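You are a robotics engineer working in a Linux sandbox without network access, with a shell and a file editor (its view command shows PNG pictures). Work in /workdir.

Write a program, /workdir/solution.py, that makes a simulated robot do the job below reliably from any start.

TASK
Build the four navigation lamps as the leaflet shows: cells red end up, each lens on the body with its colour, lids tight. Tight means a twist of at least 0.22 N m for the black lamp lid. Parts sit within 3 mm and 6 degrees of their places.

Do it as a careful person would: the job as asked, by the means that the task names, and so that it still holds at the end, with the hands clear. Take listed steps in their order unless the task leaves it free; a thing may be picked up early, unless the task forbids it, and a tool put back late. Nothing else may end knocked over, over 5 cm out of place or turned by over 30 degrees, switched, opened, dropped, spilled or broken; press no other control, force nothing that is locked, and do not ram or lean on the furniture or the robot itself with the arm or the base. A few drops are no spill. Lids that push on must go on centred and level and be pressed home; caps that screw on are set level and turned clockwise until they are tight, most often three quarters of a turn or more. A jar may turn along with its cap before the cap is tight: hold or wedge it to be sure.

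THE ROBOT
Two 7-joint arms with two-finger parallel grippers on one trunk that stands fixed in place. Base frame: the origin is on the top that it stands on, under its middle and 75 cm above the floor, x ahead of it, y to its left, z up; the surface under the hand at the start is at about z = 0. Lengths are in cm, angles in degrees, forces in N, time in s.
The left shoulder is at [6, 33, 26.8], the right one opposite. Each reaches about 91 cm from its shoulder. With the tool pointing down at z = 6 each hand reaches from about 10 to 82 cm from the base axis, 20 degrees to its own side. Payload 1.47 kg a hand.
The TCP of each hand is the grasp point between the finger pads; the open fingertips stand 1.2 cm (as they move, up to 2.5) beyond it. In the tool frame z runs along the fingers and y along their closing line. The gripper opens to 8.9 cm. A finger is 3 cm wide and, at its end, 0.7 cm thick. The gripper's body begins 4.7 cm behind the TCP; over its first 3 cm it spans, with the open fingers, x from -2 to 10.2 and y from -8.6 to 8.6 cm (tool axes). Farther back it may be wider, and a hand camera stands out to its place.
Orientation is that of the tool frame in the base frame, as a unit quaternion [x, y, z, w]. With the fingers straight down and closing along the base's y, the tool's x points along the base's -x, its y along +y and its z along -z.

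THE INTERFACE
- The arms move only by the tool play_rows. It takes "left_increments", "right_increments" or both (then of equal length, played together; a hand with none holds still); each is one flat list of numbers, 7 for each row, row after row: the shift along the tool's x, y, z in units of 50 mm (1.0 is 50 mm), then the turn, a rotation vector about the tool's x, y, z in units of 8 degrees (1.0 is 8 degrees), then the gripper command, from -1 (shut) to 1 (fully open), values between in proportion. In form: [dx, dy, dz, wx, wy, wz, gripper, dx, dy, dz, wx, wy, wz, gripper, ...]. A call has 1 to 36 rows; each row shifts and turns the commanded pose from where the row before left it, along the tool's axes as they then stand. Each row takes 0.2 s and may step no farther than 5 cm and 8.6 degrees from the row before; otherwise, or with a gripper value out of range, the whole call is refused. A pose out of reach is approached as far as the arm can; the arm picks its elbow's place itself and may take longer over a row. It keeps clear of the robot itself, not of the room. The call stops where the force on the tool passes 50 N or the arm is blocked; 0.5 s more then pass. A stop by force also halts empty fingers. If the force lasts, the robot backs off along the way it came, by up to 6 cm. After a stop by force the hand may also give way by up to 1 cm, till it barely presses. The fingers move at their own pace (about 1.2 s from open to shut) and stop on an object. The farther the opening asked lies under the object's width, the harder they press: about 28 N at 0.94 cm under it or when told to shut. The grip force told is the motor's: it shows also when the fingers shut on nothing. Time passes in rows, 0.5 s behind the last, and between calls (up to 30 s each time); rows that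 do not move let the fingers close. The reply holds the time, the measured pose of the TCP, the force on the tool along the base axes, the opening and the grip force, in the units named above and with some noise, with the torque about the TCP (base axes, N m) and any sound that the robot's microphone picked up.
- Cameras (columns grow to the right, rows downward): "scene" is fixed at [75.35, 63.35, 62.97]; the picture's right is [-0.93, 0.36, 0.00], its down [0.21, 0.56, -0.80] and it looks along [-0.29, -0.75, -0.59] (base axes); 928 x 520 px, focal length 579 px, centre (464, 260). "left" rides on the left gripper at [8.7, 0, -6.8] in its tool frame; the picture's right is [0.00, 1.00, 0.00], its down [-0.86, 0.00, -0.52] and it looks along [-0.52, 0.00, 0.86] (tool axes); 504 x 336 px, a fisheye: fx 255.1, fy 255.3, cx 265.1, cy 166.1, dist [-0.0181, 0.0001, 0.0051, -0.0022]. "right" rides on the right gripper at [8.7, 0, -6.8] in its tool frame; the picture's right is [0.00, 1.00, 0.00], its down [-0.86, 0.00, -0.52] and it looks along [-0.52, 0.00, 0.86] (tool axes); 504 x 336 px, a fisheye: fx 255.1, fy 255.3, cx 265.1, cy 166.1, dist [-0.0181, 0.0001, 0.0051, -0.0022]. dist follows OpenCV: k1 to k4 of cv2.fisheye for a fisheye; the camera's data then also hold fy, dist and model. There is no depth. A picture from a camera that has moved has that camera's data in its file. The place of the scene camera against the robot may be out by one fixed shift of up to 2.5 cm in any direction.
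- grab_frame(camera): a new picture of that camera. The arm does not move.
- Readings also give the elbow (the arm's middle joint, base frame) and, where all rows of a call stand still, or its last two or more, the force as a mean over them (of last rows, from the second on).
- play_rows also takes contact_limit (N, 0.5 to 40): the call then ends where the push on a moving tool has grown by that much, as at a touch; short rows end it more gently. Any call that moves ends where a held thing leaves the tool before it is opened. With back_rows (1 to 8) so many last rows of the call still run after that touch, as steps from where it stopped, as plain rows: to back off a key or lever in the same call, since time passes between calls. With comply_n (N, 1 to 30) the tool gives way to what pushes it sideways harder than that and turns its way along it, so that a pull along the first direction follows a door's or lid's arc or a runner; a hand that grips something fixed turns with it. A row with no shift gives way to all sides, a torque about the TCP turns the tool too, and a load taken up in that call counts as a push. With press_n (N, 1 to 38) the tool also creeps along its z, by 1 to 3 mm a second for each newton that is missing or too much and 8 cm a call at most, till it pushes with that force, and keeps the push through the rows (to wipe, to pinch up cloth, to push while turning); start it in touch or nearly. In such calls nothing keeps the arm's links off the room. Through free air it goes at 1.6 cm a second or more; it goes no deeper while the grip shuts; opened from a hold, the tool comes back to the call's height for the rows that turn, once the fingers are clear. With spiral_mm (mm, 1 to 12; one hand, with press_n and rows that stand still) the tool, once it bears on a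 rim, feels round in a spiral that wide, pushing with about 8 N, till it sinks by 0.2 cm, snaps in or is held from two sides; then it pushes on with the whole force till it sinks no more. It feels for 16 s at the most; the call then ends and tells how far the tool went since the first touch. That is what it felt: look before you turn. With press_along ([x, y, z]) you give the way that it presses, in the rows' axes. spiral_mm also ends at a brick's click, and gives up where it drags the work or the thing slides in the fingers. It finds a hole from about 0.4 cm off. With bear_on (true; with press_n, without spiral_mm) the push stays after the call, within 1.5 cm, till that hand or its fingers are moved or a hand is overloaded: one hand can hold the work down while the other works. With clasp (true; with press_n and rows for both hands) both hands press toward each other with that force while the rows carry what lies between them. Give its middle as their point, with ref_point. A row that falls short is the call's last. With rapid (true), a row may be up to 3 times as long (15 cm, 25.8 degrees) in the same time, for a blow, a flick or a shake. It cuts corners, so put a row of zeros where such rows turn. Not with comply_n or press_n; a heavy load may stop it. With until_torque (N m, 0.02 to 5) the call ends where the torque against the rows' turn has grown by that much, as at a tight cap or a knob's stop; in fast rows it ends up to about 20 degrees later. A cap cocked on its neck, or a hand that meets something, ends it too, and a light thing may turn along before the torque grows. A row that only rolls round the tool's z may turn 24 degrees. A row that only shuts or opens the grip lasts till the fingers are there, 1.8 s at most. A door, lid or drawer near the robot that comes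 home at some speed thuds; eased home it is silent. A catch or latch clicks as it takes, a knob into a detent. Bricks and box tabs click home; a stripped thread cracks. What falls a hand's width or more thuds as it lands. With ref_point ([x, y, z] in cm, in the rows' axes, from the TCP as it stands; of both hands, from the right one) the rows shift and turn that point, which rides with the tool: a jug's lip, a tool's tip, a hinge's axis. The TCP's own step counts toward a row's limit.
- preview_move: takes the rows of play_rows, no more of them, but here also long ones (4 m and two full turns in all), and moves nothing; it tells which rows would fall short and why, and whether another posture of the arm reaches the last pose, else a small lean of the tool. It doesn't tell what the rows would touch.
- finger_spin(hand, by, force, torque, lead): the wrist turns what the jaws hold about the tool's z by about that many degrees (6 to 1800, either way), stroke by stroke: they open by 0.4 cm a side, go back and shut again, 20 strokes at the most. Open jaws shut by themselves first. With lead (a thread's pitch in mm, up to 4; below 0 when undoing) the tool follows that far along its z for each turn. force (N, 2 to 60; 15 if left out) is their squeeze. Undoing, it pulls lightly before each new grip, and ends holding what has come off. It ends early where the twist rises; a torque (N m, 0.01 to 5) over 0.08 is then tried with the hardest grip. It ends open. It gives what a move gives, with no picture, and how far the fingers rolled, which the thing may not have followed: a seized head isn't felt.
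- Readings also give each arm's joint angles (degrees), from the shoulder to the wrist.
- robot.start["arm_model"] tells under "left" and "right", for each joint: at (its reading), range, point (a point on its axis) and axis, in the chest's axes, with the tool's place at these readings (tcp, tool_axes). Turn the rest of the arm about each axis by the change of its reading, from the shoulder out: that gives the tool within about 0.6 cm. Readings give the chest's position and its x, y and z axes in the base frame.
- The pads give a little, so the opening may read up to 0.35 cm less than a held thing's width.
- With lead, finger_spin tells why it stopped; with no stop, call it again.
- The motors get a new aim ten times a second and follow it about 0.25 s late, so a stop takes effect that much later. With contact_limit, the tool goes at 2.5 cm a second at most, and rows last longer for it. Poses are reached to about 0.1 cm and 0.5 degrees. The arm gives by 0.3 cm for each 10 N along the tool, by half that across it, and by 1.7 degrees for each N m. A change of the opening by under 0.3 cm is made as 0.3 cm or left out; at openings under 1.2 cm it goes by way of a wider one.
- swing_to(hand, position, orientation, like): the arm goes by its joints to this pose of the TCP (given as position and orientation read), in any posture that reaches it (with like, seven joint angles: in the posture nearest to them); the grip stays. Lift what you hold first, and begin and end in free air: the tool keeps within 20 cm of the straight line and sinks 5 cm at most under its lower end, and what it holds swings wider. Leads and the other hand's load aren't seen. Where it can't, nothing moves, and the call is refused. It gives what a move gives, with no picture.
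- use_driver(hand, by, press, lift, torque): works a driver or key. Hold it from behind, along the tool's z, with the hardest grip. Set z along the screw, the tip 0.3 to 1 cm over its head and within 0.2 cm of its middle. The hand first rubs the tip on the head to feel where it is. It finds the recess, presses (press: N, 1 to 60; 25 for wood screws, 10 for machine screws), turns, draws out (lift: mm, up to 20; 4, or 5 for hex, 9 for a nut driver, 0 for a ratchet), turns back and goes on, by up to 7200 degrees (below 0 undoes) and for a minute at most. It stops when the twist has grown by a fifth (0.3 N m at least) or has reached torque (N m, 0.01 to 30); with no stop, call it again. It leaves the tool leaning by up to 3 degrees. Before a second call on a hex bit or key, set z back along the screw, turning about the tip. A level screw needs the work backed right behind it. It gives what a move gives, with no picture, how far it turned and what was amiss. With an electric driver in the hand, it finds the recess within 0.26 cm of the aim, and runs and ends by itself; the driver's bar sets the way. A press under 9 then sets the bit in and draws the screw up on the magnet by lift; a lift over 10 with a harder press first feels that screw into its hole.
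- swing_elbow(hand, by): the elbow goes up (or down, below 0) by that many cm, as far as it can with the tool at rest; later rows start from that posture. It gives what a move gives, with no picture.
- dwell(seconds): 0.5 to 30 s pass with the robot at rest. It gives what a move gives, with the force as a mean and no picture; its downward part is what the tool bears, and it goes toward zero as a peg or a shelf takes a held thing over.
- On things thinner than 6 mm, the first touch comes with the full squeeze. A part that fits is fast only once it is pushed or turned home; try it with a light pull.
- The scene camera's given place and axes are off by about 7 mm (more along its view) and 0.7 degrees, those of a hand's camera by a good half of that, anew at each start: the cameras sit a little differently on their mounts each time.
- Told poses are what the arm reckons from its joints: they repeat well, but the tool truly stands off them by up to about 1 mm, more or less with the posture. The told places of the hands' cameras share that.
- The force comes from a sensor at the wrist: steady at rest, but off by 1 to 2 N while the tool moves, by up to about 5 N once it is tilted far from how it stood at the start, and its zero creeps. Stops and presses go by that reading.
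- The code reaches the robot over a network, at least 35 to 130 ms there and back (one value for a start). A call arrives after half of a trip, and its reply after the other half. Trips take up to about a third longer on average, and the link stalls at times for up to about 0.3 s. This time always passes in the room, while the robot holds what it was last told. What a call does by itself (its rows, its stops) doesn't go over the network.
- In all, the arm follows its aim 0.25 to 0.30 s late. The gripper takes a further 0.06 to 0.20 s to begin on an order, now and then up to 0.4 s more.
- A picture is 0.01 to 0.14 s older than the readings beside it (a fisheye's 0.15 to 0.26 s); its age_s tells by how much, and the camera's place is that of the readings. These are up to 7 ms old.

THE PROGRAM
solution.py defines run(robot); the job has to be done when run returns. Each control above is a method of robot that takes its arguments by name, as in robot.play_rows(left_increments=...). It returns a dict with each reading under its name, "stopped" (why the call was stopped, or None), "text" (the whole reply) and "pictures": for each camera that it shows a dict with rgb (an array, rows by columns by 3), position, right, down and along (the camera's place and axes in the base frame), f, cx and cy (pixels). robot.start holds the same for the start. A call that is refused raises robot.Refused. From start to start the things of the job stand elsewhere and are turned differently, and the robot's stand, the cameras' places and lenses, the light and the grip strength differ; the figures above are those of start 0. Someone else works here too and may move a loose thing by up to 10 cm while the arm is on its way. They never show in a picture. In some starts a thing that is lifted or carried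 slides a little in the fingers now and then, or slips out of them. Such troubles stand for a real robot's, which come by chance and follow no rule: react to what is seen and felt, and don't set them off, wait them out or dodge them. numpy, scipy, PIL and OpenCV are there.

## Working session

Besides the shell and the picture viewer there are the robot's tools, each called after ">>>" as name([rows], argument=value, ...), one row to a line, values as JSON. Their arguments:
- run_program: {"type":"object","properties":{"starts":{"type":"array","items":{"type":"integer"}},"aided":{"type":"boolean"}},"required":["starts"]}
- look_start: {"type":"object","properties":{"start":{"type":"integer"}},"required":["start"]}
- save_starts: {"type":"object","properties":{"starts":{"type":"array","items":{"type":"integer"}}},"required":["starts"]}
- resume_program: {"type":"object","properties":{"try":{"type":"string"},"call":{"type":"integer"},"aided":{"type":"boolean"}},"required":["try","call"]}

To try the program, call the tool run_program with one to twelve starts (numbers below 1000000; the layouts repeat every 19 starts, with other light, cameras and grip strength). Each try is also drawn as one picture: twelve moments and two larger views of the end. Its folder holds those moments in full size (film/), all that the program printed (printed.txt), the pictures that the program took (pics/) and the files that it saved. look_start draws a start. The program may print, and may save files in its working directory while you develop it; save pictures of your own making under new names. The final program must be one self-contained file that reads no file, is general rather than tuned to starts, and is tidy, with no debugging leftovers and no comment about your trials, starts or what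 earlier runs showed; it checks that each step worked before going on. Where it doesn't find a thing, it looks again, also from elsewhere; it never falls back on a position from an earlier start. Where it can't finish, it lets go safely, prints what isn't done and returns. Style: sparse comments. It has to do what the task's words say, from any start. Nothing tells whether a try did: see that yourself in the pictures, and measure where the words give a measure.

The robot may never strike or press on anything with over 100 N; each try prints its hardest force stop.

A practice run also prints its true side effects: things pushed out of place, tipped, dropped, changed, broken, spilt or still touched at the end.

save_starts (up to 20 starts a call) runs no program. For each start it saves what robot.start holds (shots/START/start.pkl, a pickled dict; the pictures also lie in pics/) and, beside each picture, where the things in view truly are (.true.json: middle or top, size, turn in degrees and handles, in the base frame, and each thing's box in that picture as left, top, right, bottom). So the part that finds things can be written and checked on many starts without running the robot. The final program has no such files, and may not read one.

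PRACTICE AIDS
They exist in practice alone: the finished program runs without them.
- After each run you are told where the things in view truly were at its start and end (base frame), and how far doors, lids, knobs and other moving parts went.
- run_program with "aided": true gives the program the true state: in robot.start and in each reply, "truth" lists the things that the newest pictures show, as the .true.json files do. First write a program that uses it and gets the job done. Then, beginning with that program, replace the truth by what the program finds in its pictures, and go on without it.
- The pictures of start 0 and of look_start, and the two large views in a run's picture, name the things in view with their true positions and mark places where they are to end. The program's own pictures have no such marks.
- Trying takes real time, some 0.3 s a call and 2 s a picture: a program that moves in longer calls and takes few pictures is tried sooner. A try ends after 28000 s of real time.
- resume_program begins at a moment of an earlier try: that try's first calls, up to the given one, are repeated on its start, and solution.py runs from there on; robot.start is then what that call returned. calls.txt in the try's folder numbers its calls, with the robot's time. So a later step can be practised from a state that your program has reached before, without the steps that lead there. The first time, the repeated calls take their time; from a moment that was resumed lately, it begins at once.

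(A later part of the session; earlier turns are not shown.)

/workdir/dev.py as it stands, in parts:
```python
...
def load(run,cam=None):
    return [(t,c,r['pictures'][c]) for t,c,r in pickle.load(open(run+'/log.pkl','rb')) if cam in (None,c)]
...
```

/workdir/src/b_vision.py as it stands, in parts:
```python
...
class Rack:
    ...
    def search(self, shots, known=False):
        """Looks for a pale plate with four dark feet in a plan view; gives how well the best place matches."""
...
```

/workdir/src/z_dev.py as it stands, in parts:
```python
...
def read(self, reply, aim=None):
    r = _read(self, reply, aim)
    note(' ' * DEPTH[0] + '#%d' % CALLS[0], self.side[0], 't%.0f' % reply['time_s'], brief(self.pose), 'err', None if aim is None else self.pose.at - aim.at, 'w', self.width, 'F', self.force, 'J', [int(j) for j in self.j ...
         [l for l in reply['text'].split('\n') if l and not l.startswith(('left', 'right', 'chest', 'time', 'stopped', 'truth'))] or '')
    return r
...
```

```bash
cd /workdir && cat > err_t.py <<'E'
import re,glob,numpy as np,sys
A=[]
for f in sys.argv[1:]:
    T=open(f+'/notes.txt').read().split('\n')
    for i,l in enumerate(T):
        if '>push_home' in l:
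            tgt=np.array(eval(re.search(r'P(\[.*?\])',l).group(1)))
            g=lambda s:(np.array(eval(re.search(r'P(\[.*?\])',s).group(1))),np.array(re.search(r'err \[(.*?)\]',s).group(1).split(),float))
            p0,e0=g(T[i-1]);p1,e1=g(T[i+1]);p2,e2=g(T[i+2])
            A.append(np.r_[e0[:2],e1[:2],e2[:2],(p2-tgt)[:2]])
A=np.array(A); np.set_printoptions(precision=2,suppress=True); print(A[::3]); print(A.mean(0),A.std(0)); print(np.corrcoef(A[:,[0,2,4]].T),np.corrcoef(A[:,[1,3,5]].T))
E
python err_t.py runs/014_start?; python - <<'E'
import json,glob
for f in glob.glob('shots/*/pics/*.true.json'):
    T=json.load(open(f)); T=T if isinstance(T,list) else T['things']
    for t in T:
        if 'lid' in t['name'] or 'ring' in t['name']: print(t['name'],t['size'],t['foot_top_z'],t['centre'],t['tilt'])
E
true 2>/dev/null | head -0
```

```text
[[-0.09 -0.03 -0.09 -0.03 -0.07  0.01  0.03  0.04]
 [-0.13 -0.13 -0.12 -0.04 -0.06 -0.07  0.06 -0.03]
 [ 0.08  0.01  0.12  0.04  0.2   0.    0.08 -0.03]
 [-0.06  0.01 -0.06 -0.03  0.01  0.02  0.06  0.05]
 [-0.01  0.08  0.02  0.03  0.04  0.03  0.04  0.03]
 [-0.05  0.02 -0.09 -0.03 -0.03  0.    0.07  0.03]
 [-0.03 -0.03 -0.06 -0.01 -0.07 -0.04 -0.01 -0.03]
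 [-0.03  0.16 -0.    0.15  0.01  0.14  0.02  0.  ]
 [ 0.07 -0.04  0.05 -0.    0.    0.05 -0.05  0.05]
 [-0.02 -0.   -0.04 -0.02  0.02 -0.01  0.06  0.02]
 [ 0.09  0.03  0.02 -0.03  0.1   0.03  0.1   0.03]
 [-0.04 -0.1  -0.04 -0.04 -0.03 -0.05  0.01 -0.01]
 [-0.08  0.02 -0.03  0.04 -0.    0.03  0.02 -0.01]
 [-0.01 -0.04 -0.06 -0.02  0.02 -0.07  0.07 -0.05]
 [-0.1   0.01 -0.17  0.   -0.18  0.13 -0.01  0.12]
 [ 0.    0.16  0.01  0.14  0.03  0.22  0.01  0.07]
 [ 0.   -0.12 -0.06 -0.18 -0.07 -0.12 -0.02  0.05]
 [-0.03  0.04  0.05 -0.03  0.03  0.04 -0.01  0.06]
 [-0.01  0.13  0.01  0.13  0.03  0.13  0.01  0.  ]
 [-0.02  0.15 -0.    0.1   0.01  0.04  0.02 -0.06]
 [-0.08  0.03 -0.11  0.05 -0.09  0.06  0.02  0.02]]
[-0.02 -0.   -0.03 -0.   -0.    0.01  0.03  0.01] [0.07 0.08 0.07 0.06 0.07 0.07 0.03 0.04]
[[1.   0.76 0.76]
 [0.76 1.   0.88]
 [0.76 0.88 1.  ]] [[1.   0.81 0.73]
 [0.81 1.   0.77]
 [0.73 0.77 1.  ]]
white led ring [3.8, 3.8, 1.3] [0.9, 2.2] [44.2, -34.0, 1.6] 0
white led ring [3.8, 3.8, 1.3] [0.9, 2.2] [43.4, -19.5, 1.6] 0
white led ring [3.8, 3.8, 1.3] [0.0, 1.3] [28.9, -36.4, 0.7] 0
white led ring [3.8, 3.8, 1.3] [-0.3, 2.8] [33.6, -20.6, 1.3] 21
white led ring [3.8, 3.8, 1.3] [0.9, 2.2] [44.2, -34.0, 1.6] 0
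white led ring [3.8, 3.8, 1.3] [0.9, 2.2] [43.4, -19.5, 1.6] 0
white led ring [3.8, 3.8, 1.3] [0.0, 1.3] [28.9, -36.4, 0.7] 0
white led ring [3.8, 3.8, 1.3] [-0.3, 2.8] [33.6, -20.6, 1.3] 21
white led ring [3.8, 3.8, 1.3] [0.9, 2.2] [44.2, -34.0, 1.6] 0
white led ring [3.8, 3.8, 1.3] [0.9, 2.2] [43.4, -19.5, 1.6] 0
white led ring [3.8, 3.8, 1.3] [0.0, 1.3] [28.9, -36.4, 0.7] 0
white led ring [3.8, 3.8, 1.3] [-0.3, 2.8] [33.6, -20.6, 1.3] 21
white led ring [3.8, 3.8, 1.3] [0.9, 2.2] [44.2, -34.0, 1.6] 0
white led ring [3.8, 3.8, 1.3] [0.9, 2.2] [45.2, -22.1, 1.6] 0
white led ring [3.8, 3.8, 1.3] [0.0, 1.3] [27.1, -35.0, 0.7] 0
white led ring [3.8, 3.8, 1.3] [0.9, 2.2] [37.6, -21.1, 1.6] 0
white led ring [3.8, 3.8, 1.3] [0.9, 2.2] [44.2, -34.0, 1.6] 0
white led ring [3.8, 3.8, 1.3] [0.9, 2.2] [45.2, -22.1, 1.6] 0
white led ring [3.8, 3.8, 1.3] [0.0, 1.3] [27.1, -35.0, 0.7] 0
white led ring [3.8, 3.8, 1.3] [0.9, 2.2] [37.6, -21.1, 1.6] 0
white led ring [3.8, 3.8, 1.3] [0.9, 2.2] [44.2, -34.0, 1.6] 0
white led ring [3.8, 3.8, 1.3] [0.9, 2.2] [45.2, -22.1, 1.6] 0
white led ring [3.8, 3.8, 1.3] [0.0, 1.3] [27.1, -35.0, 0.7] 0
white led ring [3.8, 3.8, 1.3] [0.9, 2.2] [37.6, -21.1, 1.6] 0
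white led ring [3.8, 3.8, 1.3] [0.9, 2.2] [49.2, -39.0, 1.6] 0
white led ring [3.8, 3.8, 1.3] [0.9, 2.2] [49.2, -29.0, 1.6] 0
white led ring [3.8, 3.8, 1.3] [0.9, 2.2] [42.7, -39.0, 1.6] 0
white led ring [3.8, 3.8, 1.3] [-0.2, 2.7] [38.4, -27.1, 1.2] 18
white led ring [3.8, 3.8, 1.3] [0.9, 2.2] [49.2, -39.0, 1.6] 0
white led ring [3.8, 3.8, 1.3] [0.9, 2.2] [49.2, -29.0, 1.6] 0
white led ring [3.8, 3.8, 1.3] [0.9, 2.2] [42.7, -39.0, 1.6] 0
white led ring [3.8, 3.8, 1.3] [-0.2, 2.7] [38.4, -27.1, 1.2] 18
white led ring [3.8, 3.8, 1.3] [0.9, 2.2] [49.2, -39.0, 1.6] 0
white led ring [3.8, 3.8, 1.3] [0.9, 2.2] [49.2, -29.0, 1.6] 0
white led ring [3.8, 3.8, 1.3] [0.9, 2.2] [42.7, -39.0, 1.6] 0
white led ring [3.8, 3.8, 1.3] [-0.2, 2.7] [38.4, -27.1, 1.2] 18
white led ring [3.8, 3.8, 1.3] [0.9, 2.2] [44.2, -29.0, 1.6] 0
white led ring [3.8, 3.8, 1.3] [0.9, 2.2] [44.2, -19.0, 1.6] 0
white led ring [3.8, 3.8, 1.3] [0.0, 1.3] [29.9, -34.2, 0.7] 0
white led ring [3.8, 3.8, 1.3] [0.0, 1.3] [26.4, -27.2, 0.7] 0
white led ring [3.8, 3.8, 1.3] [0.9, 2.2] [44.2, -29.0, 1.6] 0
white led ring [3.8, 3.8, 1.3] [0.9, 2.2] [44.2, -19.0, 1.6] 0
white led ring [3.8, 3.8, 1.3] [0.0, 1.3] [29.9, -34.2, 0.7] 0
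white led ring [3.8, 3.8, 1.3] [0.0, 1.3] [26.4, -27.2, 0.7] 0
white led ring [3.8, 3.8, 1.3] [0.9, 2.2] [44.2, -29.0, 1.6] 0
white led ring [3.8, 3.8, 1.3] [0.9, 2.2] [44.2, -19.0, 1.6] 0
white led ring [3.8, 3.8, 1.3] [0.0, 1.3] [29.9, -34.2, 0.7] 0
white led ring [3.8, 3.8, 1.3] [0.0, 1.3] [26.4, -27.2, 0.7] 0
white led ring [3.8, 3.8, 1.3] [0.9, 2.2] [49.2, -34.0, 1.6] 0
white led ring [3.8, 3.8, 1.3] [0.9, 2.2] [49.1, -22.2, 1.6] 0
white led ring [3.8, 3.8, 1.3] [0.9, 2.2] [41.7, -17.5, 1.6] 0
white led ring [3.8, 3.8, 1.3] [0.9, 2.2] [42.7, -24.0, 1.6] 0
white led ring [3.8, 3.8, 1.3] [0.9, 2.2] [49.2, -34.0, 1.6] 0
white led ring [3.8, 3.8, 1.3] [0.9, 2.2] [49.1, -22.2, 1.6] 0
white led ring [3.8, 3.8, 1.3] [0.9, 2.2] [41.7, -17.5, 1.6] 0
white led ring [3.8, 3.8, 1.3] [0.9, 2.2] [42.7, -24.0, 1.6] 0
white led ring [3.8, 3.8, 1.3] [0.9, 2.2] [49.2, -34.0, 1.6] 0
white led ring [3.8, 3.8, 1.3] [0.9, 2.2] [49.1, -22.2, 1.6] 0
white led ring [3.8, 3.8, 1.3] [0.9, 2.2] [41.7, -17.5, 1.6] 0
white led ring [3.8, 3.8, 1.3] [0.9, 2.2] [42.7, -24.0, 1.6] 0
white led ring [3.8, 3.8, 1.3] [0.9, 2.2] [49.2, -24.0, 1.6] 0
white led ring [3.8, 3.8, 1.3] [0.9, 2.2] [49.2, -10.8, 1.6] 0
white led ring [3.8, 3.8, 1.3] [0.9, 2.2] [42.7, -24.0, 1.6] 0
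white led ring [3.8, 3.8, 1.3] [0.0, 1.3] [33.8, -25.8, 0.7] 0
white led ring [3.8, 3.8, 1.3] [0.9, 2.2] [49.2, -24.0, 1.6] 0
white led ring [3.8, 3.8, 1.3] [0.9, 2.2] [49.2, -10.8, 1.6] 0
white led ring [3.8, 3.8, 1.3] [0.9, 2.2] [42.7, -24.0, 1.6] 0
white led ring [3.8, 3.8, 1.3] [0.0, 1.3] [33.8, -25.8, 0.7] 0
white led ring [3.8, 3.8, 1.3] [0.9, 2.2] [49.2, -24.0, 1.6] 0
white led ring [3.8, 3.8, 1.3] [0.9, 2.2] [49.2, -10.8, 1.6] 0
white led ring [3.8, 3.8, 1.3] [0.9, 2.2] [42.7, -24.0, 1.6] 0
white led ring [3.8, 3.8, 1.3] [0.0, 1.3] [33.8, -25.8, 0.7] 0
white led ring [3.8, 3.8, 1.3] [0.9, 2.2] [49.2, -39.0, 1.6] 0
white led ring [3.8, 3.8, 1.3] [0.9, 2.2] [49.2, -29.0, 1.6] 0
white led ring [3.8, 3.8, 1.3] [0.0, 1.3] [34.8, -43.0, 0.7] 0
white led ring [3.8, 3.8, 1.3] [0.9, 2.2] [40.3, -23.4, 1.6] 0
white led ring [3.8, 3.8, 1.3] [0.9, 2.2] [49.2, -39.0, 1.6] 0
white led ring [3.8, 3.8, 1.3] [0.9, 2.2] [49.2, -29.0, 1.6] 0
white led ring [3.8, 3.8, 1.3] [0.0, 1.3] [34.8, -43.0, 0.7] 0
white led ring [3.8, 3.8, 1.3] [0.9, 2.2] [40.3, -23.4, 1.6] 0
white led ring [3.8, 3.8, 1.3] [0.9, 2.2] [49.2, -39.0, 1.6] 0
white led ring [3.8, 3.8, 1.3] [0.9, 2.2] [49.2, -29.0, 1.6] 0
white led ring [3.8, 3.8, 1.3] [0.0, 1.3] [34.8, -43.0, 0.7] 0
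white led ring [3.8, 3.8, 1.3] [0.9, 2.2] [40.3, -23.4, 1.6] 0
white led ring [3.8, 3.8, 1.3] [0.9, 2.2] [44.2, -34.0, 1.6] 0
white led ring [3.8, 3.8, 1.3] [0.9, 2.2] [45.9, -20.7, 1.6] 0
white led ring [3.8, 3.8, 1.3] [0.0, 1.3] [28.4, -39.3, 0.7] 0
white led ring [3.8, 3.8, 1.3] [0.0, 1.3] [26.8, -30.5, 0.7] 0
white led ring [3.8, 3.8, 1.3] [0.9, 2.2] [44.2, -34.0, 1.6] 0
white led ring [3.8, 3.8, 1.3] [0.9, 2.2] [45.9, -20.7, 1.6] 0
white led ring [3.8, 3.8, 1.3] [0.0, 1.3] [28.4, -39.3, 0.7] 0
white led ring [3.8, 3.8, 1.3] [0.0, 1.3] [26.8, -30.5, 0.7] 0
white led ring [3.8, 3.8, 1.3] [0.9, 2.2] [44.2, -34.0, 1.6] 0
white led ring [3.8, 3.8, 1.3] [0.9, 2.2] [45.9, -20.7, 1.6] 0
white led ring [3.8, 3.8, 1.3] [0.0, 1.3] [28.4, -39.3, 0.7] 0
white led ring [3.8, 3.8, 1.3] [0.0, 1.3] [26.8, -30.5, 0.7] 0
white led ring [3.8, 3.8, 1.3] [0.9, 2.2] [49.2, -34.0, 1.6] 0
white led ring [3.8, 3.8, 1.3] [0.9, 2.2] [49.2, -24.0, 1.6] 0
white led ring [3.8, 3.8, 1.3] [-0.3, 2.9] [38.8, -16.8, 1.3] 23
white led ring [3.8, 3.8, 1.3] [0.0, 1.3] [33.8, -29.6, 0.7] 0
white led ring [3.8, 3.8, 1.3] [0.9, 2.2] [49.2, -34.0, 1.6] 0
white led ring [3.8, 3.8, 1.3] [0.9, 2.2] [49.2, -24.0, 1.6] 0
white led ring [3.8, 3.8, 1.3] [-0.3, 2.9] [38.8, -16.8, 1.3] 23
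white led ring [3.8, 3.8, 1.3] [0.0, 1.3] [33.8, -29.6, 0.7] 0
white led ring [3.8, 3.8, 1.3] [0.9, 2.2] [49.2, -34.0, 1.6] 0
white led ring [3.8, 3.8, 1.3] [0.9, 2.2] [49.2, -24.0, 1.6] 0
white led ring [3.8, 3.8, 1.3] [-0.3, 2.9] [38.8, -16.8, 1.3] 23
white led ring [3.8, 3.8, 1.3] [0.0, 1.3] [33.8, -29.6, 0.7] 0
white led ring [3.8, 3.8, 1.3] [0.9, 2.2] [49.2, -34.0, 1.6] 0
white led ring [3.8, 3.8, 1.3] [0.9, 2.2] [49.2, -24.0, 1.6] 0
white led ring [3.8, 3.8, 1.3] [0.0, 1.3] [33.4, -40.1, 0.7] 0
white led ring [3.8, 3.8, 1.3] [-0.2, 2.7] [38.4, -18.5, 1.2] 20
white led ring [3.8, 3.8, 1.3] [0.9, 2.2] [49.2, -34.0, 1.6] 0
white led ring [3.8, 3.8, 1.3] [0.9, 2.2] [49.2, -24.0, 1.6] 0
white led ring [3.8, 3.8, 1.3] [0.0, 1.3] [33.4, -40.1, 0.7] 0
white led ring [3.8, 3.8, 1.3] [-0.2, 2.7] [38.4, -18.5, 1.2] 20
white led ring [3.8, 3.8, 1.3] [0.9, 2.2] [49.2, -34.0, 1.6] 0
white led ring [3.8, 3.8, 1.3] [0.9, 2.2] [49.2, -24.0, 1.6] 0
white led ring [3.8, 3.8, 1.3] [0.0, 1.3] [33.4, -40.1, 0.7] 0
white led ring [3.8, 3.8, 1.3] [-0.2, 2.7] [38.4, -18.5, 1.2] 20
white led ring [3.8, 3.8, 1.3] [0.9, 2.2] [44.2, -29.0, 1.6] 0
white led ring [3.8, 3.8, 1.3] [0.9, 2.2] [44.2, -19.0, 1.6] 0
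white led ring [3.8, 3.8, 1.3] [0.0, 1.3] [29.9, -34.2, 0.7] 0
white led ring [3.8, 3.8, 1.3] [0.0, 1.3] [26.4, -27.2, 0.7] 0
white led ring [3.8, 3.8, 1.3] [0.9, 2.2] [44.2, -29.0, 1.6] 0
white led ring [3.8, 3.8, 1.3] [0.9, 2.2] [44.2, -19.0, 1.6] 0
white led ring [3.8, 3.8, 1.3] [0.0, 1.3] [29.9, -34.2, 0.7] 0
white led ring [3.8, 3.8, 1.3] [0.0, 1.3] [26.4, -27.2, 0.7] 0
white led ring [3.8, 3.8, 1.3] [0.9, 2.2] [44.2, -29.0, 1.6] 0
white led ring [3.8, 3.8, 1.3] [0.9, 2.2] [44.2, -19.0, 1.6] 0
white led ring [3.8, 3.8, 1.3] [0.0, 1.3] [29.9, -34.2, 0.7] 0
white led ring [3.8, 3.8, 1.3] [0.0, 1.3] [26.4, -27.2, 0.7] 0
white led ring [3.8, 3.8, 1.3] [0.9, 2.2] [44.2, -34.0, 1.6] 0
white led ring [3.8, 3.8, 1.3] [0.9, 2.2] [45.2, -22.1, 1.6] 0
white led ring [3.8, 3.8, 1.3] [0.0, 1.3] [27.1, -35.0, 0.7] 0
white led ring [3.8, 3.8, 1.3] [0.9, 2.2] [37.6, -21.1, 1.6] 0
white led ring [3.8, 3.8, 1.3] [0.9, 2.2] [44.2, -34.0, 1.6] 0
white led ring [3.8, 3.8, 1.3] [0.9, 2.2] [45.2, -22.1, 1.6] 0
white led ring [3.8, 3.8, 1.3] [0.0, 1.3] [27.1, -35.0, 0.7] 0
white led ring [3.8, 3.8, 1.3] [0.9, 2.2] [37.6, -21.1, 1.6] 0
white led ring [3.8, 3.8, 1.3] [0.9, 2.2] [44.2, -34.0, 1.6] 0
white led ring [3.8, 3.8, 1.3] [0.9, 2.2] [45.2, -22.1, 1.6] 0
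white led ring [3.8, 3.8, 1.3] [0.0, 1.3] [27.1, -35.0, 0.7] 0
white led ring [3.8, 3.8, 1.3] [0.9, 2.2] [37.6, -21.1, 1.6] 0
white led ring [3.8, 3.8, 1.3] [0.9, 2.2] [49.2, -39.0, 1.6] 0
white led ring [3.8, 3.8, 1.3] [0.9, 2.2] [49.2, -29.0, 1.6] 0
white led ring [3.8, 3.8, 1.3] [0.0, 1.3] [34.8, -43.0, 0.7] 0
white led ring [3.8, 3.8, 1.3] [0.9, 2.2] [40.3, -23.4, 1.6] 0
white led ring [3.8, 3.8, 1.3] [0.9, 2.2] [49.2, -39.0, 1.6] 0
white led ring [3.8, 3.8, 1.3] [0.9, 2.2] [49.2, -29.0, 1.6] 0
white led ring [3.8, 3.8, 1.3] [0.0, 1.3] [34.8, -43.0, 0.7] 0
white led ring [3.8, 3.8, 1.3] [0.9, 2.2] [40.3, -23.4, 1.6] 0
white led ring [3.8, 3.8, 1.3] [0.9, 2.2] [49.2, -39.0, 1.6] 0
white led ring [3.8, 3.8, 1.3] [0.9, 2.2] [49.2, -29.0, 1.6] 0
white led ring [3.8, 3.8, 1.3] [0.0, 1.3] [34.8, -43.0, 0.7] 0
white led ring [3.8, 3.8, 1.3] [0.9, 2.2] [40.3, -23.4, 1.6] 0
white led ring [3.8, 3.8, 1.3] [0.9, 2.2] [49.2, -29.0, 1.6] 0
white led ring [3.8, 3.8, 1.3] [0.9, 2.2] [49.2, -19.0, 1.6] 0
white led ring [3.8, 3.8, 1.3] [0.0, 1.3] [34.1, -30.9, 0.7] 0
white led ring [3.8, 3.8, 1.3] [0.9, 2.2] [40.2, -12.8, 1.6] 0
white led ring [3.8, 3.8, 1.3] [0.9, 2.2] [49.2, -29.0, 1.6] 0
white led ring [3.8, 3.8, 1.3] [0.9, 2.2] [49.2, -19.0, 1.6] 0
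white led ring [3.8, 3.8, 1.3] [0.0, 1.3] [34.1, -30.9, 0.7] 0
white led ring [3.8, 3.8, 1.3] [0.9, 2.2] [40.2, -12.8, 1.6] 0
white led ring [3.8, 3.8, 1.3] [0.9, 2.2] [49.2, -29.0, 1.6] 0
white led ring [3.8, 3.8, 1.3] [0.9, 2.2] [49.2, -19.0, 1.6] 0
white led ring [3.8, 3.8, 1.3] [0.0, 1.3] [34.1, -30.9, 0.7] 0
white led ring [3.8, 3.8, 1.3] [0.9, 2.2] [40.2, -12.8, 1.6] 0
white led ring [3.8, 3.8, 1.3] [0.9, 2.2] [49.2, -34.0, 1.6] 0
white led ring [3.8, 3.8, 1.3] [0.9, 2.2] [50.4, -22.9, 1.6] 0
white led ring [3.8, 3.8, 1.3] [0.0, 1.3] [32.5, -34.9, 0.7] 0
white led ring [3.8, 3.8, 1.3] [0.9, 2.2] [42.2, -20.4, 1.6] 0
white led ring [3.8, 3.8, 1.3] [0.9, 2.2] [49.2, -34.0, 1.6] 0
white led ring [3.8, 3.8, 1.3] [0.9, 2.2] [50.4, -22.9, 1.6] 0
white led ring [3.8, 3.8, 1.3] [0.0, 1.3] [32.5, -34.9, 0.7] 0
white led ring [3.8, 3.8, 1.3] [0.9, 2.2] [42.2, -20.4, 1.6] 0
white led ring [3.8, 3.8, 1.3] [0.9, 2.2] [49.2, -34.0, 1.6] 0
white led ring [3.8, 3.8, 1.3] [0.9, 2.2] [50.4, -22.9, 1.6] 0
white led ring [3.8, 3.8, 1.3] [0.0, 1.3] [32.5, -34.9, 0.7] 0
white led ring [3.8, 3.8, 1.3] [0.9, 2.2] [42.2, -20.4, 1.6] 0
white led ring [3.8, 3.8, 1.3] [0.9, 2.2] [49.2, -24.0, 1.6] 0
white led ring [3.8, 3.8, 1.3] [0.9, 2.2] [49.2, -10.8, 1.6] 0
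white led ring [3.8, 3.8, 1.3] [0.9, 2.2] [42.7, -24.0, 1.6] 0
white led ring [3.8, 3.8, 1.3] [0.0, 1.3] [33.8, -25.8, 0.7] 0
white led ring [3.8, 3.8, 1.3] [0.9, 2.2] [49.2, -24.0, 1.6] 0
white led ring [3.8, 3.8, 1.3] [0.9, 2.2] [49.2, -10.8, 1.6] 0
white led ring [3.8, 3.8, 1.3] [0.9, 2.2] [42.7, -24.0, 1.6] 0
white led ring [3.8, 3.8, 1.3] [0.0, 1.3] [33.8, -25.8, 0.7] 0
white led ring [3.8, 3.8, 1.3] [0.9, 2.2] [49.2, -24.0, 1.6] 0
white led ring [3.8, 3.8, 1.3] [0.9, 2.2] [49.2, -10.8, 1.6] 0
white led ring [3.8, 3.8, 1.3] [0.9, 2.2] [42.7, -24.0, 1.6] 0
white led ring [3.8, 3.8, 1.3] [0.0, 1.3] [33.8, -25.8, 0.7] 0
white led ring [3.8, 3.8, 1.3] [0.9, 2.2] [49.2, -34.0, 1.6] 0
white led ring [3.8, 3.8, 1.3] [0.9, 2.2] [50.4, -22.9, 1.6] 0
white led ring [3.8, 3.8, 1.3] [0.0, 1.3] [32.5, -34.9, 0.7] 0
white led ring [3.8, 3.8, 1.3] [0.9, 2.2] [42.2, -20.4, 1.6] 0
white led ring [3.8, 3.8, 1.3] [0.9, 2.2] [49.2, -34.0, 1.6] 0
white led ring [3.8, 3.8, 1.3] [0.9, 2.2] [50.4, -22.9, 1.6] 0
white led ring [3.8, 3.8, 1.3] [0.0, 1.3] [32.5, -34.9, 0.7] 0
white led ring [3.8, 3.8, 1.3] [0.9, 2.2] [42.2, -20.4, 1.6] 0
white led ring [3.8, 3.8, 1.3] [0.9, 2.2] [49.2, -34.0, 1.6] 0
white led ring [3.8, 3.8, 1.3] [0.9, 2.2] [50.4, -22.9, 1.6] 0
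white led ring [3.8, 3.8, 1.3] [0.0, 1.3] [32.5, -34.9, 0.7] 0
white led ring [3.8, 3.8, 1.3] [0.9, 2.2] [42.2, -20.4, 1.6] 0
white led ring [3.8, 3.8, 1.3] [0.9, 2.2] [49.2, -24.0, 1.6] 0
white led ring [3.8, 3.8, 1.3] [0.9, 2.2] [49.2, -10.8, 1.6] 0
white led ring [3.8, 3.8, 1.3] [0.9, 2.2] [42.7, -24.0, 1.6] 0
white led ring [3.8, 3.8, 1.3] [0.0, 1.3] [33.8, -25.8, 0.7] 0
white led ring [3.8, 3.8, 1.3] [0.9, 2.2] [49.2, -24.0, 1.6] 0
white led ring [3.8, 3.8, 1.3] [0.9, 2.2] [49.2, -10.8, 1.6] 0
white led ring [3.8, 3.8, 1.3] [0.9, 2.2] [42.7, -24.0, 1.6] 0
white led ring [3.8, 3.8, 1.3] [0.0, 1.3] [33.8, -25.8, 0.7] 0
white led ring [3.8, 3.8, 1.3] [0.9, 2.2] [49.2, -24.0, 1.6] 0
white led ring [3.8, 3.8, 1.3] [0.9, 2.2] [49.2, -10.8, 1.6] 0
white led ring [3.8, 3.8, 1.3] [0.9, 2.2] [42.7, -24.0, 1.6] 0
white led ring [3.8, 3.8, 1.3] [0.0, 1.3] [33.8, -25.8, 0.7] 0
white led ring [3.8, 3.8, 1.3] [0.9, 2.2] [49.2, -34.0, 1.6] 0
white led ring [3.8, 3.8, 1.3] [0.9, 2.2] [49.2, -24.0, 1.6] 0
< truncated lines 246-259 >
....8, 3.8, 1.3] [0.0, 1.3] [34.1, -18.0, 0.7] 0
white led ring [3.8, 3.8, 1.3] [0.9, 2.2] [49.2, -24.0, 1.6] 0
white led ring [3.8, 3.8, 1.3] [0.9, 2.2] [48.4, -12.3, 1.6] 0
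white led ring [3.8, 3.8, 1.3] [0.0, 1.3] [30.7, -24.2, 0.7] 0
white led ring [3.8, 3.8, 1.3] [0.0, 1.3] [34.1, -18.0, 0.7] 0
white led ring [3.8, 3.8, 1.3] [0.9, 2.2] [49.2, -24.0, 1.6] 0
white led ring [3.8, 3.8, 1.3] [0.9, 2.2] [48.4, -12.3, 1.6] 0
white led ring [3.8, 3.8, 1.3] [0.0, 1.3] [30.7, -24.2, 0.7] 0
white led ring [3.8, 3.8, 1.3] [0.0, 1.3] [34.1, -18.0, 0.7] 0
white led ring [3.8, 3.8, 1.3] [0.9, 2.2] [44.2, -34.0, 1.6] 0
white led ring [3.8, 3.8, 1.3] [0.9, 2.2] [43.4, -19.5, 1.6] 0
white led ring [3.8, 3.8, 1.3] [0.0, 1.3] [28.9, -36.4, 0.7] 0
white led ring [3.8, 3.8, 1.3] [-0.3, 2.8] [33.6, -20.6, 1.3] 21
white led ring [3.8, 3.8, 1.3] [0.9, 2.2] [44.2, -34.0, 1.6] 0
white led ring [3.8, 3.8, 1.3] [0.9, 2.2] [43.4, -19.5, 1.6] 0
white led ring [3.8, 3.8, 1.3] [0.0, 1.3] [28.9, -36.4, 0.7] 0
white led ring [3.8, 3.8, 1.3] [-0.3, 2.8] [33.6, -20.6, 1.3] 21
white led ring [3.8, 3.8, 1.3] [0.9, 2.2] [44.2, -34.0, 1.6] 0
white led ring [3.8, 3.8, 1.3] [0.9, 2.2] [43.4, -19.5, 1.6] 0
white led ring [3.8, 3.8, 1.3] [0.0, 1.3] [28.9, -36.4, 0.7] 0
white led ring [3.8, 3.8, 1.3] [-0.3, 2.8] [33.6, -20.6, 1.3] 21
white led ring [3.8, 3.8, 1.3] [0.9, 2.2] [48.7, -34.3, 1.6] 0
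white led ring [3.8, 3.8, 1.3] [0.9, 2.2] [49.5, -21.1, 1.6] 0
white led ring [3.8, 3.8, 1.3] [0.0, 1.3] [30.8, -28.3, 0.7] 0
white led ring [3.8, 3.8, 1.3] [0.9, 2.2] [42.0, -21.2, 1.6] 0
white led ring [3.8, 3.8, 1.3] [0.9, 2.2] [48.7, -34.3, 1.6] 0
white led ring [3.8, 3.8, 1.3] [0.9, 2.2] [49.5, -21.1, 1.6] 0
white led ring [3.8, 3.8, 1.3] [0.0, 1.3] [30.8, -28.3, 0.7] 0
white led ring [3.8, 3.8, 1.3] [0.9, 2.2] [42.0, -21.2, 1.6] 0
white led ring [3.8, 3.8, 1.3] [0.9, 2.2] [48.7, -34.3, 1.6] 0
white led ring [3.8, 3.8, 1.3] [0.9, 2.2] [49.5, -21.1, 1.6] 0
white led ring [3.8, 3.8, 1.3] [0.0, 1.3] [30.8, -28.3, 0.7] 0
white led ring [3.8, 3.8, 1.3] [0.9, 2.2] [42.0, -21.2, 1.6] 0
white led ring [3.8, 3.8, 1.3] [0.9, 2.2] [49.2, -34.0, 1.6] 0
white led ring [3.8, 3.8, 1.3] [0.9, 2.2] [49.1, -22.2, 1.6] 0
white led ring [3.8, 3.8, 1.3] [0.9, 2.2] [41.7, -17.5, 1.6] 0
white led ring [3.8, 3.8, 1.3] [0.9, 2.2] [42.7, -24.0, 1.6] 0
white led ring [3.8, 3.8, 1.3] [0.9, 2.2] [49.2, -34.0, 1.6] 0
white led ring [3.8, 3.8, 1.3] [0.9, 2.2] [49.1, -22.2, 1.6] 0
white led ring [3.8, 3.8, 1.3] [0.9, 2.2] [41.7, -17.5, 1.6] 0
white led ring [3.8, 3.8, 1.3] [0.9, 2.2] [42.7, -24.0, 1.6] 0
white led ring [3.8, 3.8, 1.3] [0.9, 2.2] [49.2, -34.0, 1.6] 0
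white led ring [3.8, 3.8, 1.3] [0.9, 2.2] [49.1, -22.2, 1.6] 0
white led ring [3.8, 3.8, 1.3] [0.9, 2.2] [41.7, -17.5, 1.6] 0
white led ring [3.8, 3.8, 1.3] [0.9, 2.2] [42.7, -24.0, 1.6] 0
white led ring [3.8, 3.8, 1.3] [0.9, 2.2] [44.2, -44.0, 1.6] 0
white led ring [3.8, 3.8, 1.3] [0.9, 2.2] [44.2, -34.0, 1.6] 0
white led ring [3.8, 3.8, 1.3] [0.0, 1.3] [27.7, -41.1, 0.7] 0
white led ring [3.8, 3.8, 1.3] [0.0, 1.3] [31.7, -31.3, 0.7] 0
white led ring [3.8, 3.8, 1.3] [0.9, 2.2] [44.2, -44.0, 1.6] 0
white led ring [3.8, 3.8, 1.3] [0.9, 2.2] [44.2, -34.0, 1.6] 0
white led ring [3.8, 3.8, 1.3] [0.0, 1.3] [27.7, -41.1, 0.7] 0
white led ring [3.8, 3.8, 1.3] [0.0, 1.3] [31.7, -31.3, 0.7] 0
white led ring [3.8, 3.8, 1.3] [0.9, 2.2] [44.2, -44.0, 1.6] 0
white led ring [3.8, 3.8, 1.3] [0.9, 2.2] [44.2, -34.0, 1.6] 0
white led ring [3.8, 3.8, 1.3] [0.0, 1.3] [27.7, -41.1, 0.7] 0
white led ring [3.8, 3.8, 1.3] [0.0, 1.3] [31.7, -31.3, 0.7] 0
white led ring [3.8, 3.8, 1.3] [0.9, 2.2] [49.2, -39.0, 1.6] 0
white led ring [3.8, 3.8, 1.3] [0.9, 2.2] [49.2, -29.0, 1.6] 0
white led ring [3.8, 3.8, 1.3] [0.9, 2.2] [42.7, -39.0, 1.6] 0
white led ring [3.8, 3.8, 1.3] [-0.2, 2.7] [38.4, -27.1, 1.2] 18
white led ring [3.8, 3.8, 1.3] [0.9, 2.2] [49.2, -39.0, 1.6] 0
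white led ring [3.8, 3.8, 1.3] [0.9, 2.2] [49.2, -29.0, 1.6] 0
white led ring [3.8, 3.8, 1.3] [0.9, 2.2] [42.7, -39.0, 1.6] 0
white led ring [3.8, 3.8, 1.3] [-0.2, 2.7] [38.4, -27.1, 1.2] 18
white led ring [3.8, 3.8, 1.3] [0.9, 2.2] [49.2, -39.0, 1.6] 0
white led ring [3.8, 3.8, 1.3] [0.9, 2.2] [49.2, -29.0, 1.6] 0
white led ring [3.8, 3.8, 1.3] [0.9, 2.2] [42.7, -39.0, 1.6] 0
white led ring [3.8, 3.8, 1.3] [-0.2, 2.7] [38.4, -27.1, 1.2] 18
white led ring [3.8, 3.8, 1.3] [0.9, 2.2] [44.2, -39.0, 1.6] 0
white led ring [3.8, 3.8, 1.3] [0.9, 2.2] [44.3, -23.5, 1.6] 0
white led ring [3.8, 3.8, 1.3] [-0.1, 2.6] [33.5, -27.7, 1.2] 19
white led ring [3.8, 3.8, 1.3] [-0.2, 2.6] [36.2, -21.0, 1.2] 19
white led ring [3.8, 3.8, 1.3] [0.9, 2.2] [44.2, -39.0, 1.6] 0
white led ring [3.8, 3.8, 1.3] [0.9, 2.2] [44.3, -23.5, 1.6] 0
white led ring [3.8, 3.8, 1.3] [-0.1, 2.6] [33.5, -27.7, 1.2] 19
white led ring [3.8, 3.8, 1.3] [-0.2, 2.6] [36.2, -21.0, 1.2] 19
white led ring [3.8, 3.8, 1.3] [0.9, 2.2] [44.2, -39.0, 1.6] 0
white led ring [3.8, 3.8, 1.3] [0.9, 2.2] [44.3, -23.5, 1.6] 0
white led ring [3.8, 3.8, 1.3] [-0.1, 2.6] [33.5, -27.7, 1.2] 19
white led ring [3.8, 3.8, 1.3] [-0.2, 2.6] [36.2, -21.0, 1.2] 19
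white led ring [3.8, 3.8, 1.3] [0.9, 2.2] [49.2, -34.0, 1.6] 0
white led ring [3.8, 3.8, 1.3] [0.9, 2.2] [49.2, -24.0, 1.6] 0
white led ring [3.8, 3.8, 1.3] [0.0, 1.3] [33.4, -40.1, 0.7] 0
white led ring [3.8, 3.8, 1.3] [-0.2, 2.7] [38.4, -18.5, 1.2] 20
white led ring [3.8, 3.8, 1.3] [0.9, 2.2] [49.2, -34.0, 1.6] 0
white led ring [3.8, 3.8, 1.3] [0.9, 2.2] [49.2, -24.0, 1.6] 0
white led ring [3.8, 3.8, 1.3] [0.0, 1.3] [33.4, -40.1, 0.7] 0
white led ring [3.8, 3.8, 1.3] [-0.2, 2.7] [38.4, -18.5, 1.2] 20
white led ring [3.8, 3.8, 1.3] [0.9, 2.2] [49.2, -34.0, 1.6] 0
white led ring [3.8, 3.8, 1.3] [0.9, 2.2] [49.2, -24.0, 1.6] 0
white led ring [3.8, 3.8, 1.3] [0.0, 1.3] [33.4, -40.1, 0.7] 0
white led ring [3.8, 3.8, 1.3] [-0.2, 2.7] [38.4, -18.5, 1.2] 20
white led ring [3.8, 3.8, 1.3] [0.9, 2.2] [49.2, -29.0, 1.6] 0
white led ring [3.8, 3.8, 1.3] [0.9, 2.2] [49.2, -19.0, 1.6] 0
white led ring [3.8, 3.8, 1.3] [0.0, 1.3] [34.6, -24.7, 0.7] 0
white led ring [3.8, 3.8, 1.3] [0.9, 2.2] [42.7, -19.0, 1.6] 0
white led ring [3.8, 3.8, 1.3] [0.9, 2.2] [49.2, -29.0, 1.6] 0
white led ring [3.8, 3.8, 1.3] [0.9, 2.2] [49.2, -19.0, 1.6] 0
white led ring [3.8, 3.8, 1.3] [0.0, 1.3] [34.6, -24.7, 0.7] 0
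white led ring [3.8, 3.8, 1.3] [0.9, 2.2] [42.7, -19.0, 1.6] 0
white led ring [3.8, 3.8, 1.3] [0.9, 2.2] [49.2, -29.0, 1.6] 0
white led ring [3.8, 3.8, 1.3] [0.9, 2.2] [49.2, -19.0, 1.6] 0
white led ring [3.8, 3.8, 1.3] [0.0, 1.3] [34.6, -24.7, 0.7] 0
white led ring [3.8, 3.8, 1.3] [0.9, 2.2] [42.7, -19.0, 1.6] 0
white led ring [3.8, 3.8, 1.3] [0.9, 2.2] [44.2, -29.0, 1.6] 0
white led ring [3.8, 3.8, 1.3] [0.9, 2.2] [44.2, -19.0, 1.6] 0
white led ring [3.8, 3.8, 1.3] [0.9, 2.2] [35.6, -18.8, 1.6] 0
white led ring [3.8, 3.8, 1.3] [0.0, 1.3] [27.4, -29.2, 0.7] 0
white led ring [3.8, 3.8, 1.3] [0.9, 2.2] [44.2, -29.0, 1.6] 0
white led ring [3.8, 3.8, 1.3] [0.9, 2.2] [44.2, -19.0, 1.6] 0
white led ring [3.8, 3.8, 1.3] [0.9, 2.2] [35.6, -18.8, 1.6] 0
white led ring [3.8, 3.8, 1.3] [0.0, 1.3] [27.4, -29.2, 0.7] 0
white led ring [3.8, 3.8, 1.3] [0.9, 2.2] [44.2, -29.0, 1.6] 0
white led ring [3.8, 3.8, 1.3] [0.9, 2.2] [44.2, -19.0, 1.6] 0
white led ring [3.8, 3.8, 1.3] [0.9, 2.2] [35.6, -18.8, 1.6] 0
white led ring [3.8, 3.8, 1.3] [0.0, 1.3] [27.4, -29.2, 0.7] 0
white led ring [3.8, 3.8, 1.3] [0.9, 2.2] [49.2, -24.0, 1.6] 0
white led ring [3.8, 3.8, 1.3] [0.9, 2.2] [48.4, -12.3, 1.6] 0
white led ring [3.8, 3.8, 1.3] [0.0, 1.3] [30.7, -24.2, 0.7] 0
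white led ring [3.8, 3.8, 1.3] [0.0, 1.3] [34.1, -18.0, 0.7] 0
white led ring [3.8, 3.8, 1.3] [0.9, 2.2] [49.2, -24.0, 1.6] 0
white led ring [3.8, 3.8, 1.3] [0.9, 2.2] [48.4, -12.3, 1.6] 0
white led ring [3.8, 3.8, 1.3] [0.0, 1.3] [30.7, -24.2, 0.7] 0
white led ring [3.8, 3.8, 1.3] [0.0, 1.3] [34.1, -18.0, 0.7] 0
white led ring [3.8, 3.8, 1.3] [0.9, 2.2] [49.2, -24.0, 1.6] 0
white led ring [3.8, 3.8, 1.3] [0.9, 2.2] [48.4, -12.3, 1.6] 0
white led ring [3.8, 3.8, 1.3] [0.0, 1.3] [30.7, -24.2, 0.7] 0
white led ring [3.8, 3.8, 1.3] [0.0, 1.3] [34.1, -18.0, 0.7] 0
white led ring [3.8, 3.8, 1.3] [0.9, 2.2] [44.2, -34.0, 1.6] 0
white led ring [3.8, 3.8, 1.3] [0.9, 2.2] [45.9, -20.7, 1.6] 0
white led ring [3.8, 3.8, 1.3] [0.0, 1.3] [28.4, -39.3, 0.7] 0
white led ring [3.8, 3.8, 1.3] [0.0, 1.3] [26.8, -30.5, 0.7] 0
white led ring [3.8, 3.8, 1.3] [0.9, 2.2] [44.2, -34.0, 1.6] 0
white led ring [3.8, 3.8, 1.3] [0.9, 2.2] [45.9, -20.7, 1.6] 0
white led ring [3.8, 3.8, 1.3] [0.0, 1.3] [28.4, -39.3, 0.7] 0
white led ring [3.8, 3.8, 1.3] [0.0, 1.3] [26.8, -30.5, 0.7] 0
white led ring [3.8, 3.8, 1.3] [0.9, 2.2] [44.2, -34.0, 1.6] 0
white led ring [3.8, 3.8, 1.3] [0.9, 2.2] [45.9, -20.7, 1.6] 0
white led ring [3.8, 3.8, 1.3] [0.0, 1.3] [28.4, -39.3, 0.7] 0
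white led ring [3.8, 3.8, 1.3] [0.0, 1.3] [26.8, -30.5, 0.7] 0
white led ring [3.8, 3.8, 1.3] [0.9, 2.2] [44.2, -29.0, 1.6] 0
white led ring [3.8, 3.8, 1.3] [0.9, 2.2] [44.2, -19.0, 1.6] 0
white led ring [3.8, 3.8, 1.3] [0.9, 2.2] [35.6, -18.8, 1.6] 0
white led ring [3.8, 3.8, 1.3] [0.0, 1.3] [27.4, -29.2, 0.7] 0
white led ring [3.8, 3.8, 1.3] [0.9, 2.2] [44.2, -29.0, 1.6] 0
white led ring [3.8, 3.8, 1.3] [0.9, 2.2] [44.2, -19.0, 1.6] 0
white led ring [3.8, 3.8, 1.3] [0.9, 2.2] [35.6, -18.8, 1.6] 0
white led ring [3.8, 3.8, 1.3] [0.0, 1.3] [27.4, -29.2, 0.7] 0
white led ring [3.8, 3.8, 1.3] [0.9, 2.2] [44.2, -29.0, 1.6] 0
white led ring [3.8, 3.8, 1.3] [0.9, 2.2] [44.2, -19.0, 1.6] 0
white led ring [3.8, 3.8, 1.3] [0.9, 2.2] [35.6, -18.8, 1.6] 0
white led ring [3.8, 3.8, 1.3] [0.0, 1.3] [27.4, -29.2, 0.7] 0
white led ring [3.8, 3.8, 1.3] [0.9, 2.2] [49.2, -39.0, 1.6] 0
white led ring [3.8, 3.8, 1.3] [0.9, 2.2] [49.8, -27.1, 1.6] 0
white led ring [3.8, 3.8, 1.3] [0.0, 1.3] [32.7, -36.5, 0.7] 0
white led ring [3.8, 3.8, 1.3] [-0.3, 3.0] [38.9, -22.7, 1.4] 24
white led ring [3.8, 3.8, 1.3] [0.9, 2.2] [49.2, -39.0, 1.6] 0
white led ring [3.8, 3.8, 1.3] [0.9, 2.2] [49.8, -27.1, 1.6] 0
white led ring [3.8, 3.8, 1.3] [0.0, 1.3] [32.7, -36.5, 0.7] 0
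white led ring [3.8, 3.8, 1.3] [-0.3, 3.0] [38.9, -22.7, 1.4] 24
white led ring [3.8, 3.8, 1.3] [0.9, 2.2] [49.2, -39.0, 1.6] 0
white led ring [3.8, 3.8, 1.3] [0.9, 2.2] [49.8, -27.1, 1.6] 0
white led ring [3.8, 3.8, 1.3] [0.0, 1.3] [32.7, -36.5, 0.7] 0
white led ring [3.8, 3.8, 1.3] [-0.3, 3.0] [38.9, -22.7, 1.4] 24
white led ring [3.8, 3.8, 1.3] [0.9, 2.2] [49.2, -39.0, 1.6] 0
white led ring [3.8, 3.8, 1.3] [0.9, 2.2] [49.8, -27.1, 1.6] 0
white led ring [3.8, 3.8, 1.3] [0.0, 1.3] [32.7, -36.5, 0.7] 0
white led ring [3.8, 3.8, 1.3] [-0.3, 3.0] [38.9, -22.7, 1.4] 24
white led ring [3.8, 3.8, 1.3] [0.9, 2.2] [49.2, -39.0, 1.6] 0
white led ring [3.8, 3.8, 1.3] [0.9, 2.2] [49.8, -27.1, 1.6] 0
white led ring [3.8, 3.8, 1.3] [0.0, 1.3] [32.7, -36.5, 0.7] 0
white led ring [3.8, 3.8, 1.3] [-0.3, 3.0] [38.9, -22.7, 1.4] 24
white led ring [3.8, 3.8, 1.3] [0.9, 2.2] [49.2, -39.0, 1.6] 0
white led ring [3.8, 3.8, 1.3] [0.9, 2.2] [49.8, -27.1, 1.6] 0
white led ring [3.8, 3.8, 1.3] [0.0, 1.3] [32.7, -36.5, 0.7] 0
white led ring [3.8, 3.8, 1.3] [-0.3, 3.0] [38.9, -22.7, 1.4] 24
white led ring [3.8, 3.8, 1.3] [0.9, 2.2] [44.2, -44.0, 1.6] 0
white led ring [3.8, 3.8, 1.3] [0.9, 2.2] [44.2, -34.0, 1.6] 0
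white led ring [3.8, 3.8, 1.3] [0.0, 1.3] [27.7, -41.1, 0.7] 0
white led ring [3.8, 3.8, 1.3] [0.0, 1.3] [31.7, -31.3, 0.7] 0
white led ring [3.8, 3.8, 1.3] [0.9, 2.2] [44.2, -44.0, 1.6] 0
white led ring [3.8, 3.8, 1.3] [0.9, 2.2] [44.2, -34.0, 1.6] 0
white led ring [3.8, 3.8, 1.3] [0.0, 1.3] [27.7, -41.1, 0.7] 0
white led ring [3.8, 3.8, 1.3] [0.0, 1.3] [31.7, -31.3, 0.7] 0
white led ring [3.8, 3.8, 1.3] [0.9, 2.2] [44.2, -44.0, 1.6] 0
white led ring [3.8, 3.8, 1.3] [0.9, 2.2] [44.2, -34.0, 1.6] 0
white led ring [3.8, 3.8, 1.3] [0.0, 1.3] [27.7, -41.1, 0.7] 0
white led ring [3.8, 3.8, 1.3] [0.0, 1.3] [31.7, -31.3, 0.7] 0
white led ring [3.8, 3.8, 1.3] [0.9, 2.2] [44.2, -39.0, 1.6] 0
white led ring [3.8, 3.8, 1.3] [0.9, 2.2] [44.3, -23.5, 1.6] 0
white led ring [3.8, 3.8, 1.3] [-0.1, 2.6] [33.5, -27.7, 1.2] 19
white led ring [3.8, 3.8, 1.3] [-0.2, 2.6] [36.2, -21.0, 1.2] 19
white led ring [3.8, 3.8, 1.3] [0.9, 2.2] [44.2, -39.0, 1.6] 0
white led ring [3.8, 3.8, 1.3] [0.9, 2.2] [44.3, -23.5, 1.6] 0
white led ring [3.8, 3.8, 1.3] [-0.1, 2.6] [33.5, -27.7, 1.2] 19
white led ring [3.8, 3.8, 1.3] [-0.2, 2.6] [36.2, -21.0, 1.2] 19
white led ring [3.8, 3.8, 1.3] [0.9, 2.2] [44.2, -39.0, 1.6] 0
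white led ring [3.8, 3.8, 1.3] [0.9, 2.2] [44.3, -23.5, 1.6] 0
white led ring [3.8, 3.8, 1.3] [-0.1, 2.6] [33.5, -27.7, 1.2] 19
white led ring [3.8, 3.8, 1.3] [-0.2, 2.6] [36.2, -21.0, 1.2] 19
white led ring [3.8, 3.8, 1.3] [0.9, 2.2] [48.7, -34.3, 1.6] 0
white led ring [3.8, 3.8, 1.3] [0.9, 2.2] [49.5, -21.1, 1.6] 0
white led ring [3.8, 3.8, 1.3] [0.0, 1.3] [30.8, -28.3, 0.7] 0
white led ring [3.8, 3.8, 1.3] [0.9, 2.2] [42.0, -21.2, 1.6] 0
white led ring [3.8, 3.8, 1.3] [0.9, 2.2] [48.7, -34.3, 1.6] 0
white led ring [3.8, 3.8, 1.3] [0.9, 2.2] [49.5, -21.1, 1.6] 0
white led ring [3.8, 3.8, 1.3] [0.0, 1.3] [30.8, -28.3, 0.7] 0
white led ring [3.8, 3.8, 1.3] [0.9, 2.2] [42.0, -21.2, 1.6] 0
white led ring [3.8, 3.8, 1.3] [0.9, 2.2] [48.7, -34.3, 1.6] 0
white led ring [3.8, 3.8, 1.3] [0.9, 2.2] [49.5, -21.1, 1.6] 0
white led ring [3.8, 3.8, 1.3] [0.0, 1.3] [30.8, -28.3, 0.7] 0
white led ring [3.8, 3.8, 1.3] [0.9, 2.2] [42.0, -21.2, 1.6] 0
white led ring [3.8, 3.8, 1.3] [0.9, 2.2] [49.2, -29.0, 1.6] 0
white led ring [3.8, 3.8, 1.3] [0.9, 2.2] [49.2, -19.0, 1.6] 0
white led ring [3.8, 3.8, 1.3] [0.0, 1.3] [34.1, -30.9, 0.7] 0
white led ring [3.8, 3.8, 1.3] [0.9, 2.2] [40.2, -12.8, 1.6] 0
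white led ring [3.8, 3.8, 1.3] [0.9, 2.2] [49.2, -29.0, 1.6] 0
white led ring [3.8, 3.8, 1.3] [0.9, 2.2] [49.2, -19.0, 1.6] 0
white led ring [3.8, 3.8, 1.3] [0.0, 1.3] [34.1, -30.9, 0.7] 0
white led ring [3.8, 3.8, 1.3] [0.9, 2.2] [40.2, -12.8, 1.6] 0
white led ring [3.8, 3.8, 1.3] [0.9, 2.2] [49.2, -29.0, 1.6] 0
white led ring [3.8, 3.8, 1.3] [0.9, 2.2] [49.2, -19.0, 1.6] 0
white led ring [3.8, 3.8, 1.3] [0.0, 1.3] [34.1, -30.9, 0.7] 0
white led ring [3.8, 3.8, 1.3] [0.9, 2.2] [40.2, -12.8, 1.6] 0
white led ring [3.8, 3.8, 1.3] [0.9, 2.2] [49.2, -29.0, 1.6] 0
white led ring [3.8, 3.8, 1.3] [0.9, 2.2] [49.2, -19.0, 1.6] 0
white led ring [3.8, 3.8, 1.3] [0.0, 1.3] [34.6, -24.7, 0.7] 0
white led ring [3.8, 3.8, 1.3] [0.9, 2.2] [42.7, -19.0, 1.6] 0
white led ring [3.8, 3.8, 1.3] [0.9, 2.2] [49.2, -29.0, 1.6] 0
white led ring [3.8, 3.8, 1.3] [0.9, 2.2] [49.2, -19.0, 1.6] 0
white led ring [3.8, 3.8, 1.3] [0.0, 1.3] [34.6, -24.7, 0.7] 0
white led ring [3.8, 3.8, 1.3] [0.9, 2.2] [42.7, -19.0, 1.6] 0
white led ring [3.8, 3.8, 1.3] [0.9, 2.2] [49.2, -29.0, 1.6] 0
white led ring [3.8, 3.8, 1.3] [0.9, 2.2] [49.2, -19.0, 1.6] 0
white led ring [3.8, 3.8, 1.3] [0.0, 1.3] [34.6, -24.7, 0.7] 0
white led ring [3.8, 3.8, 1.3] [0.9, 2.2] [42.7, -19.0, 1.6] 0
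```

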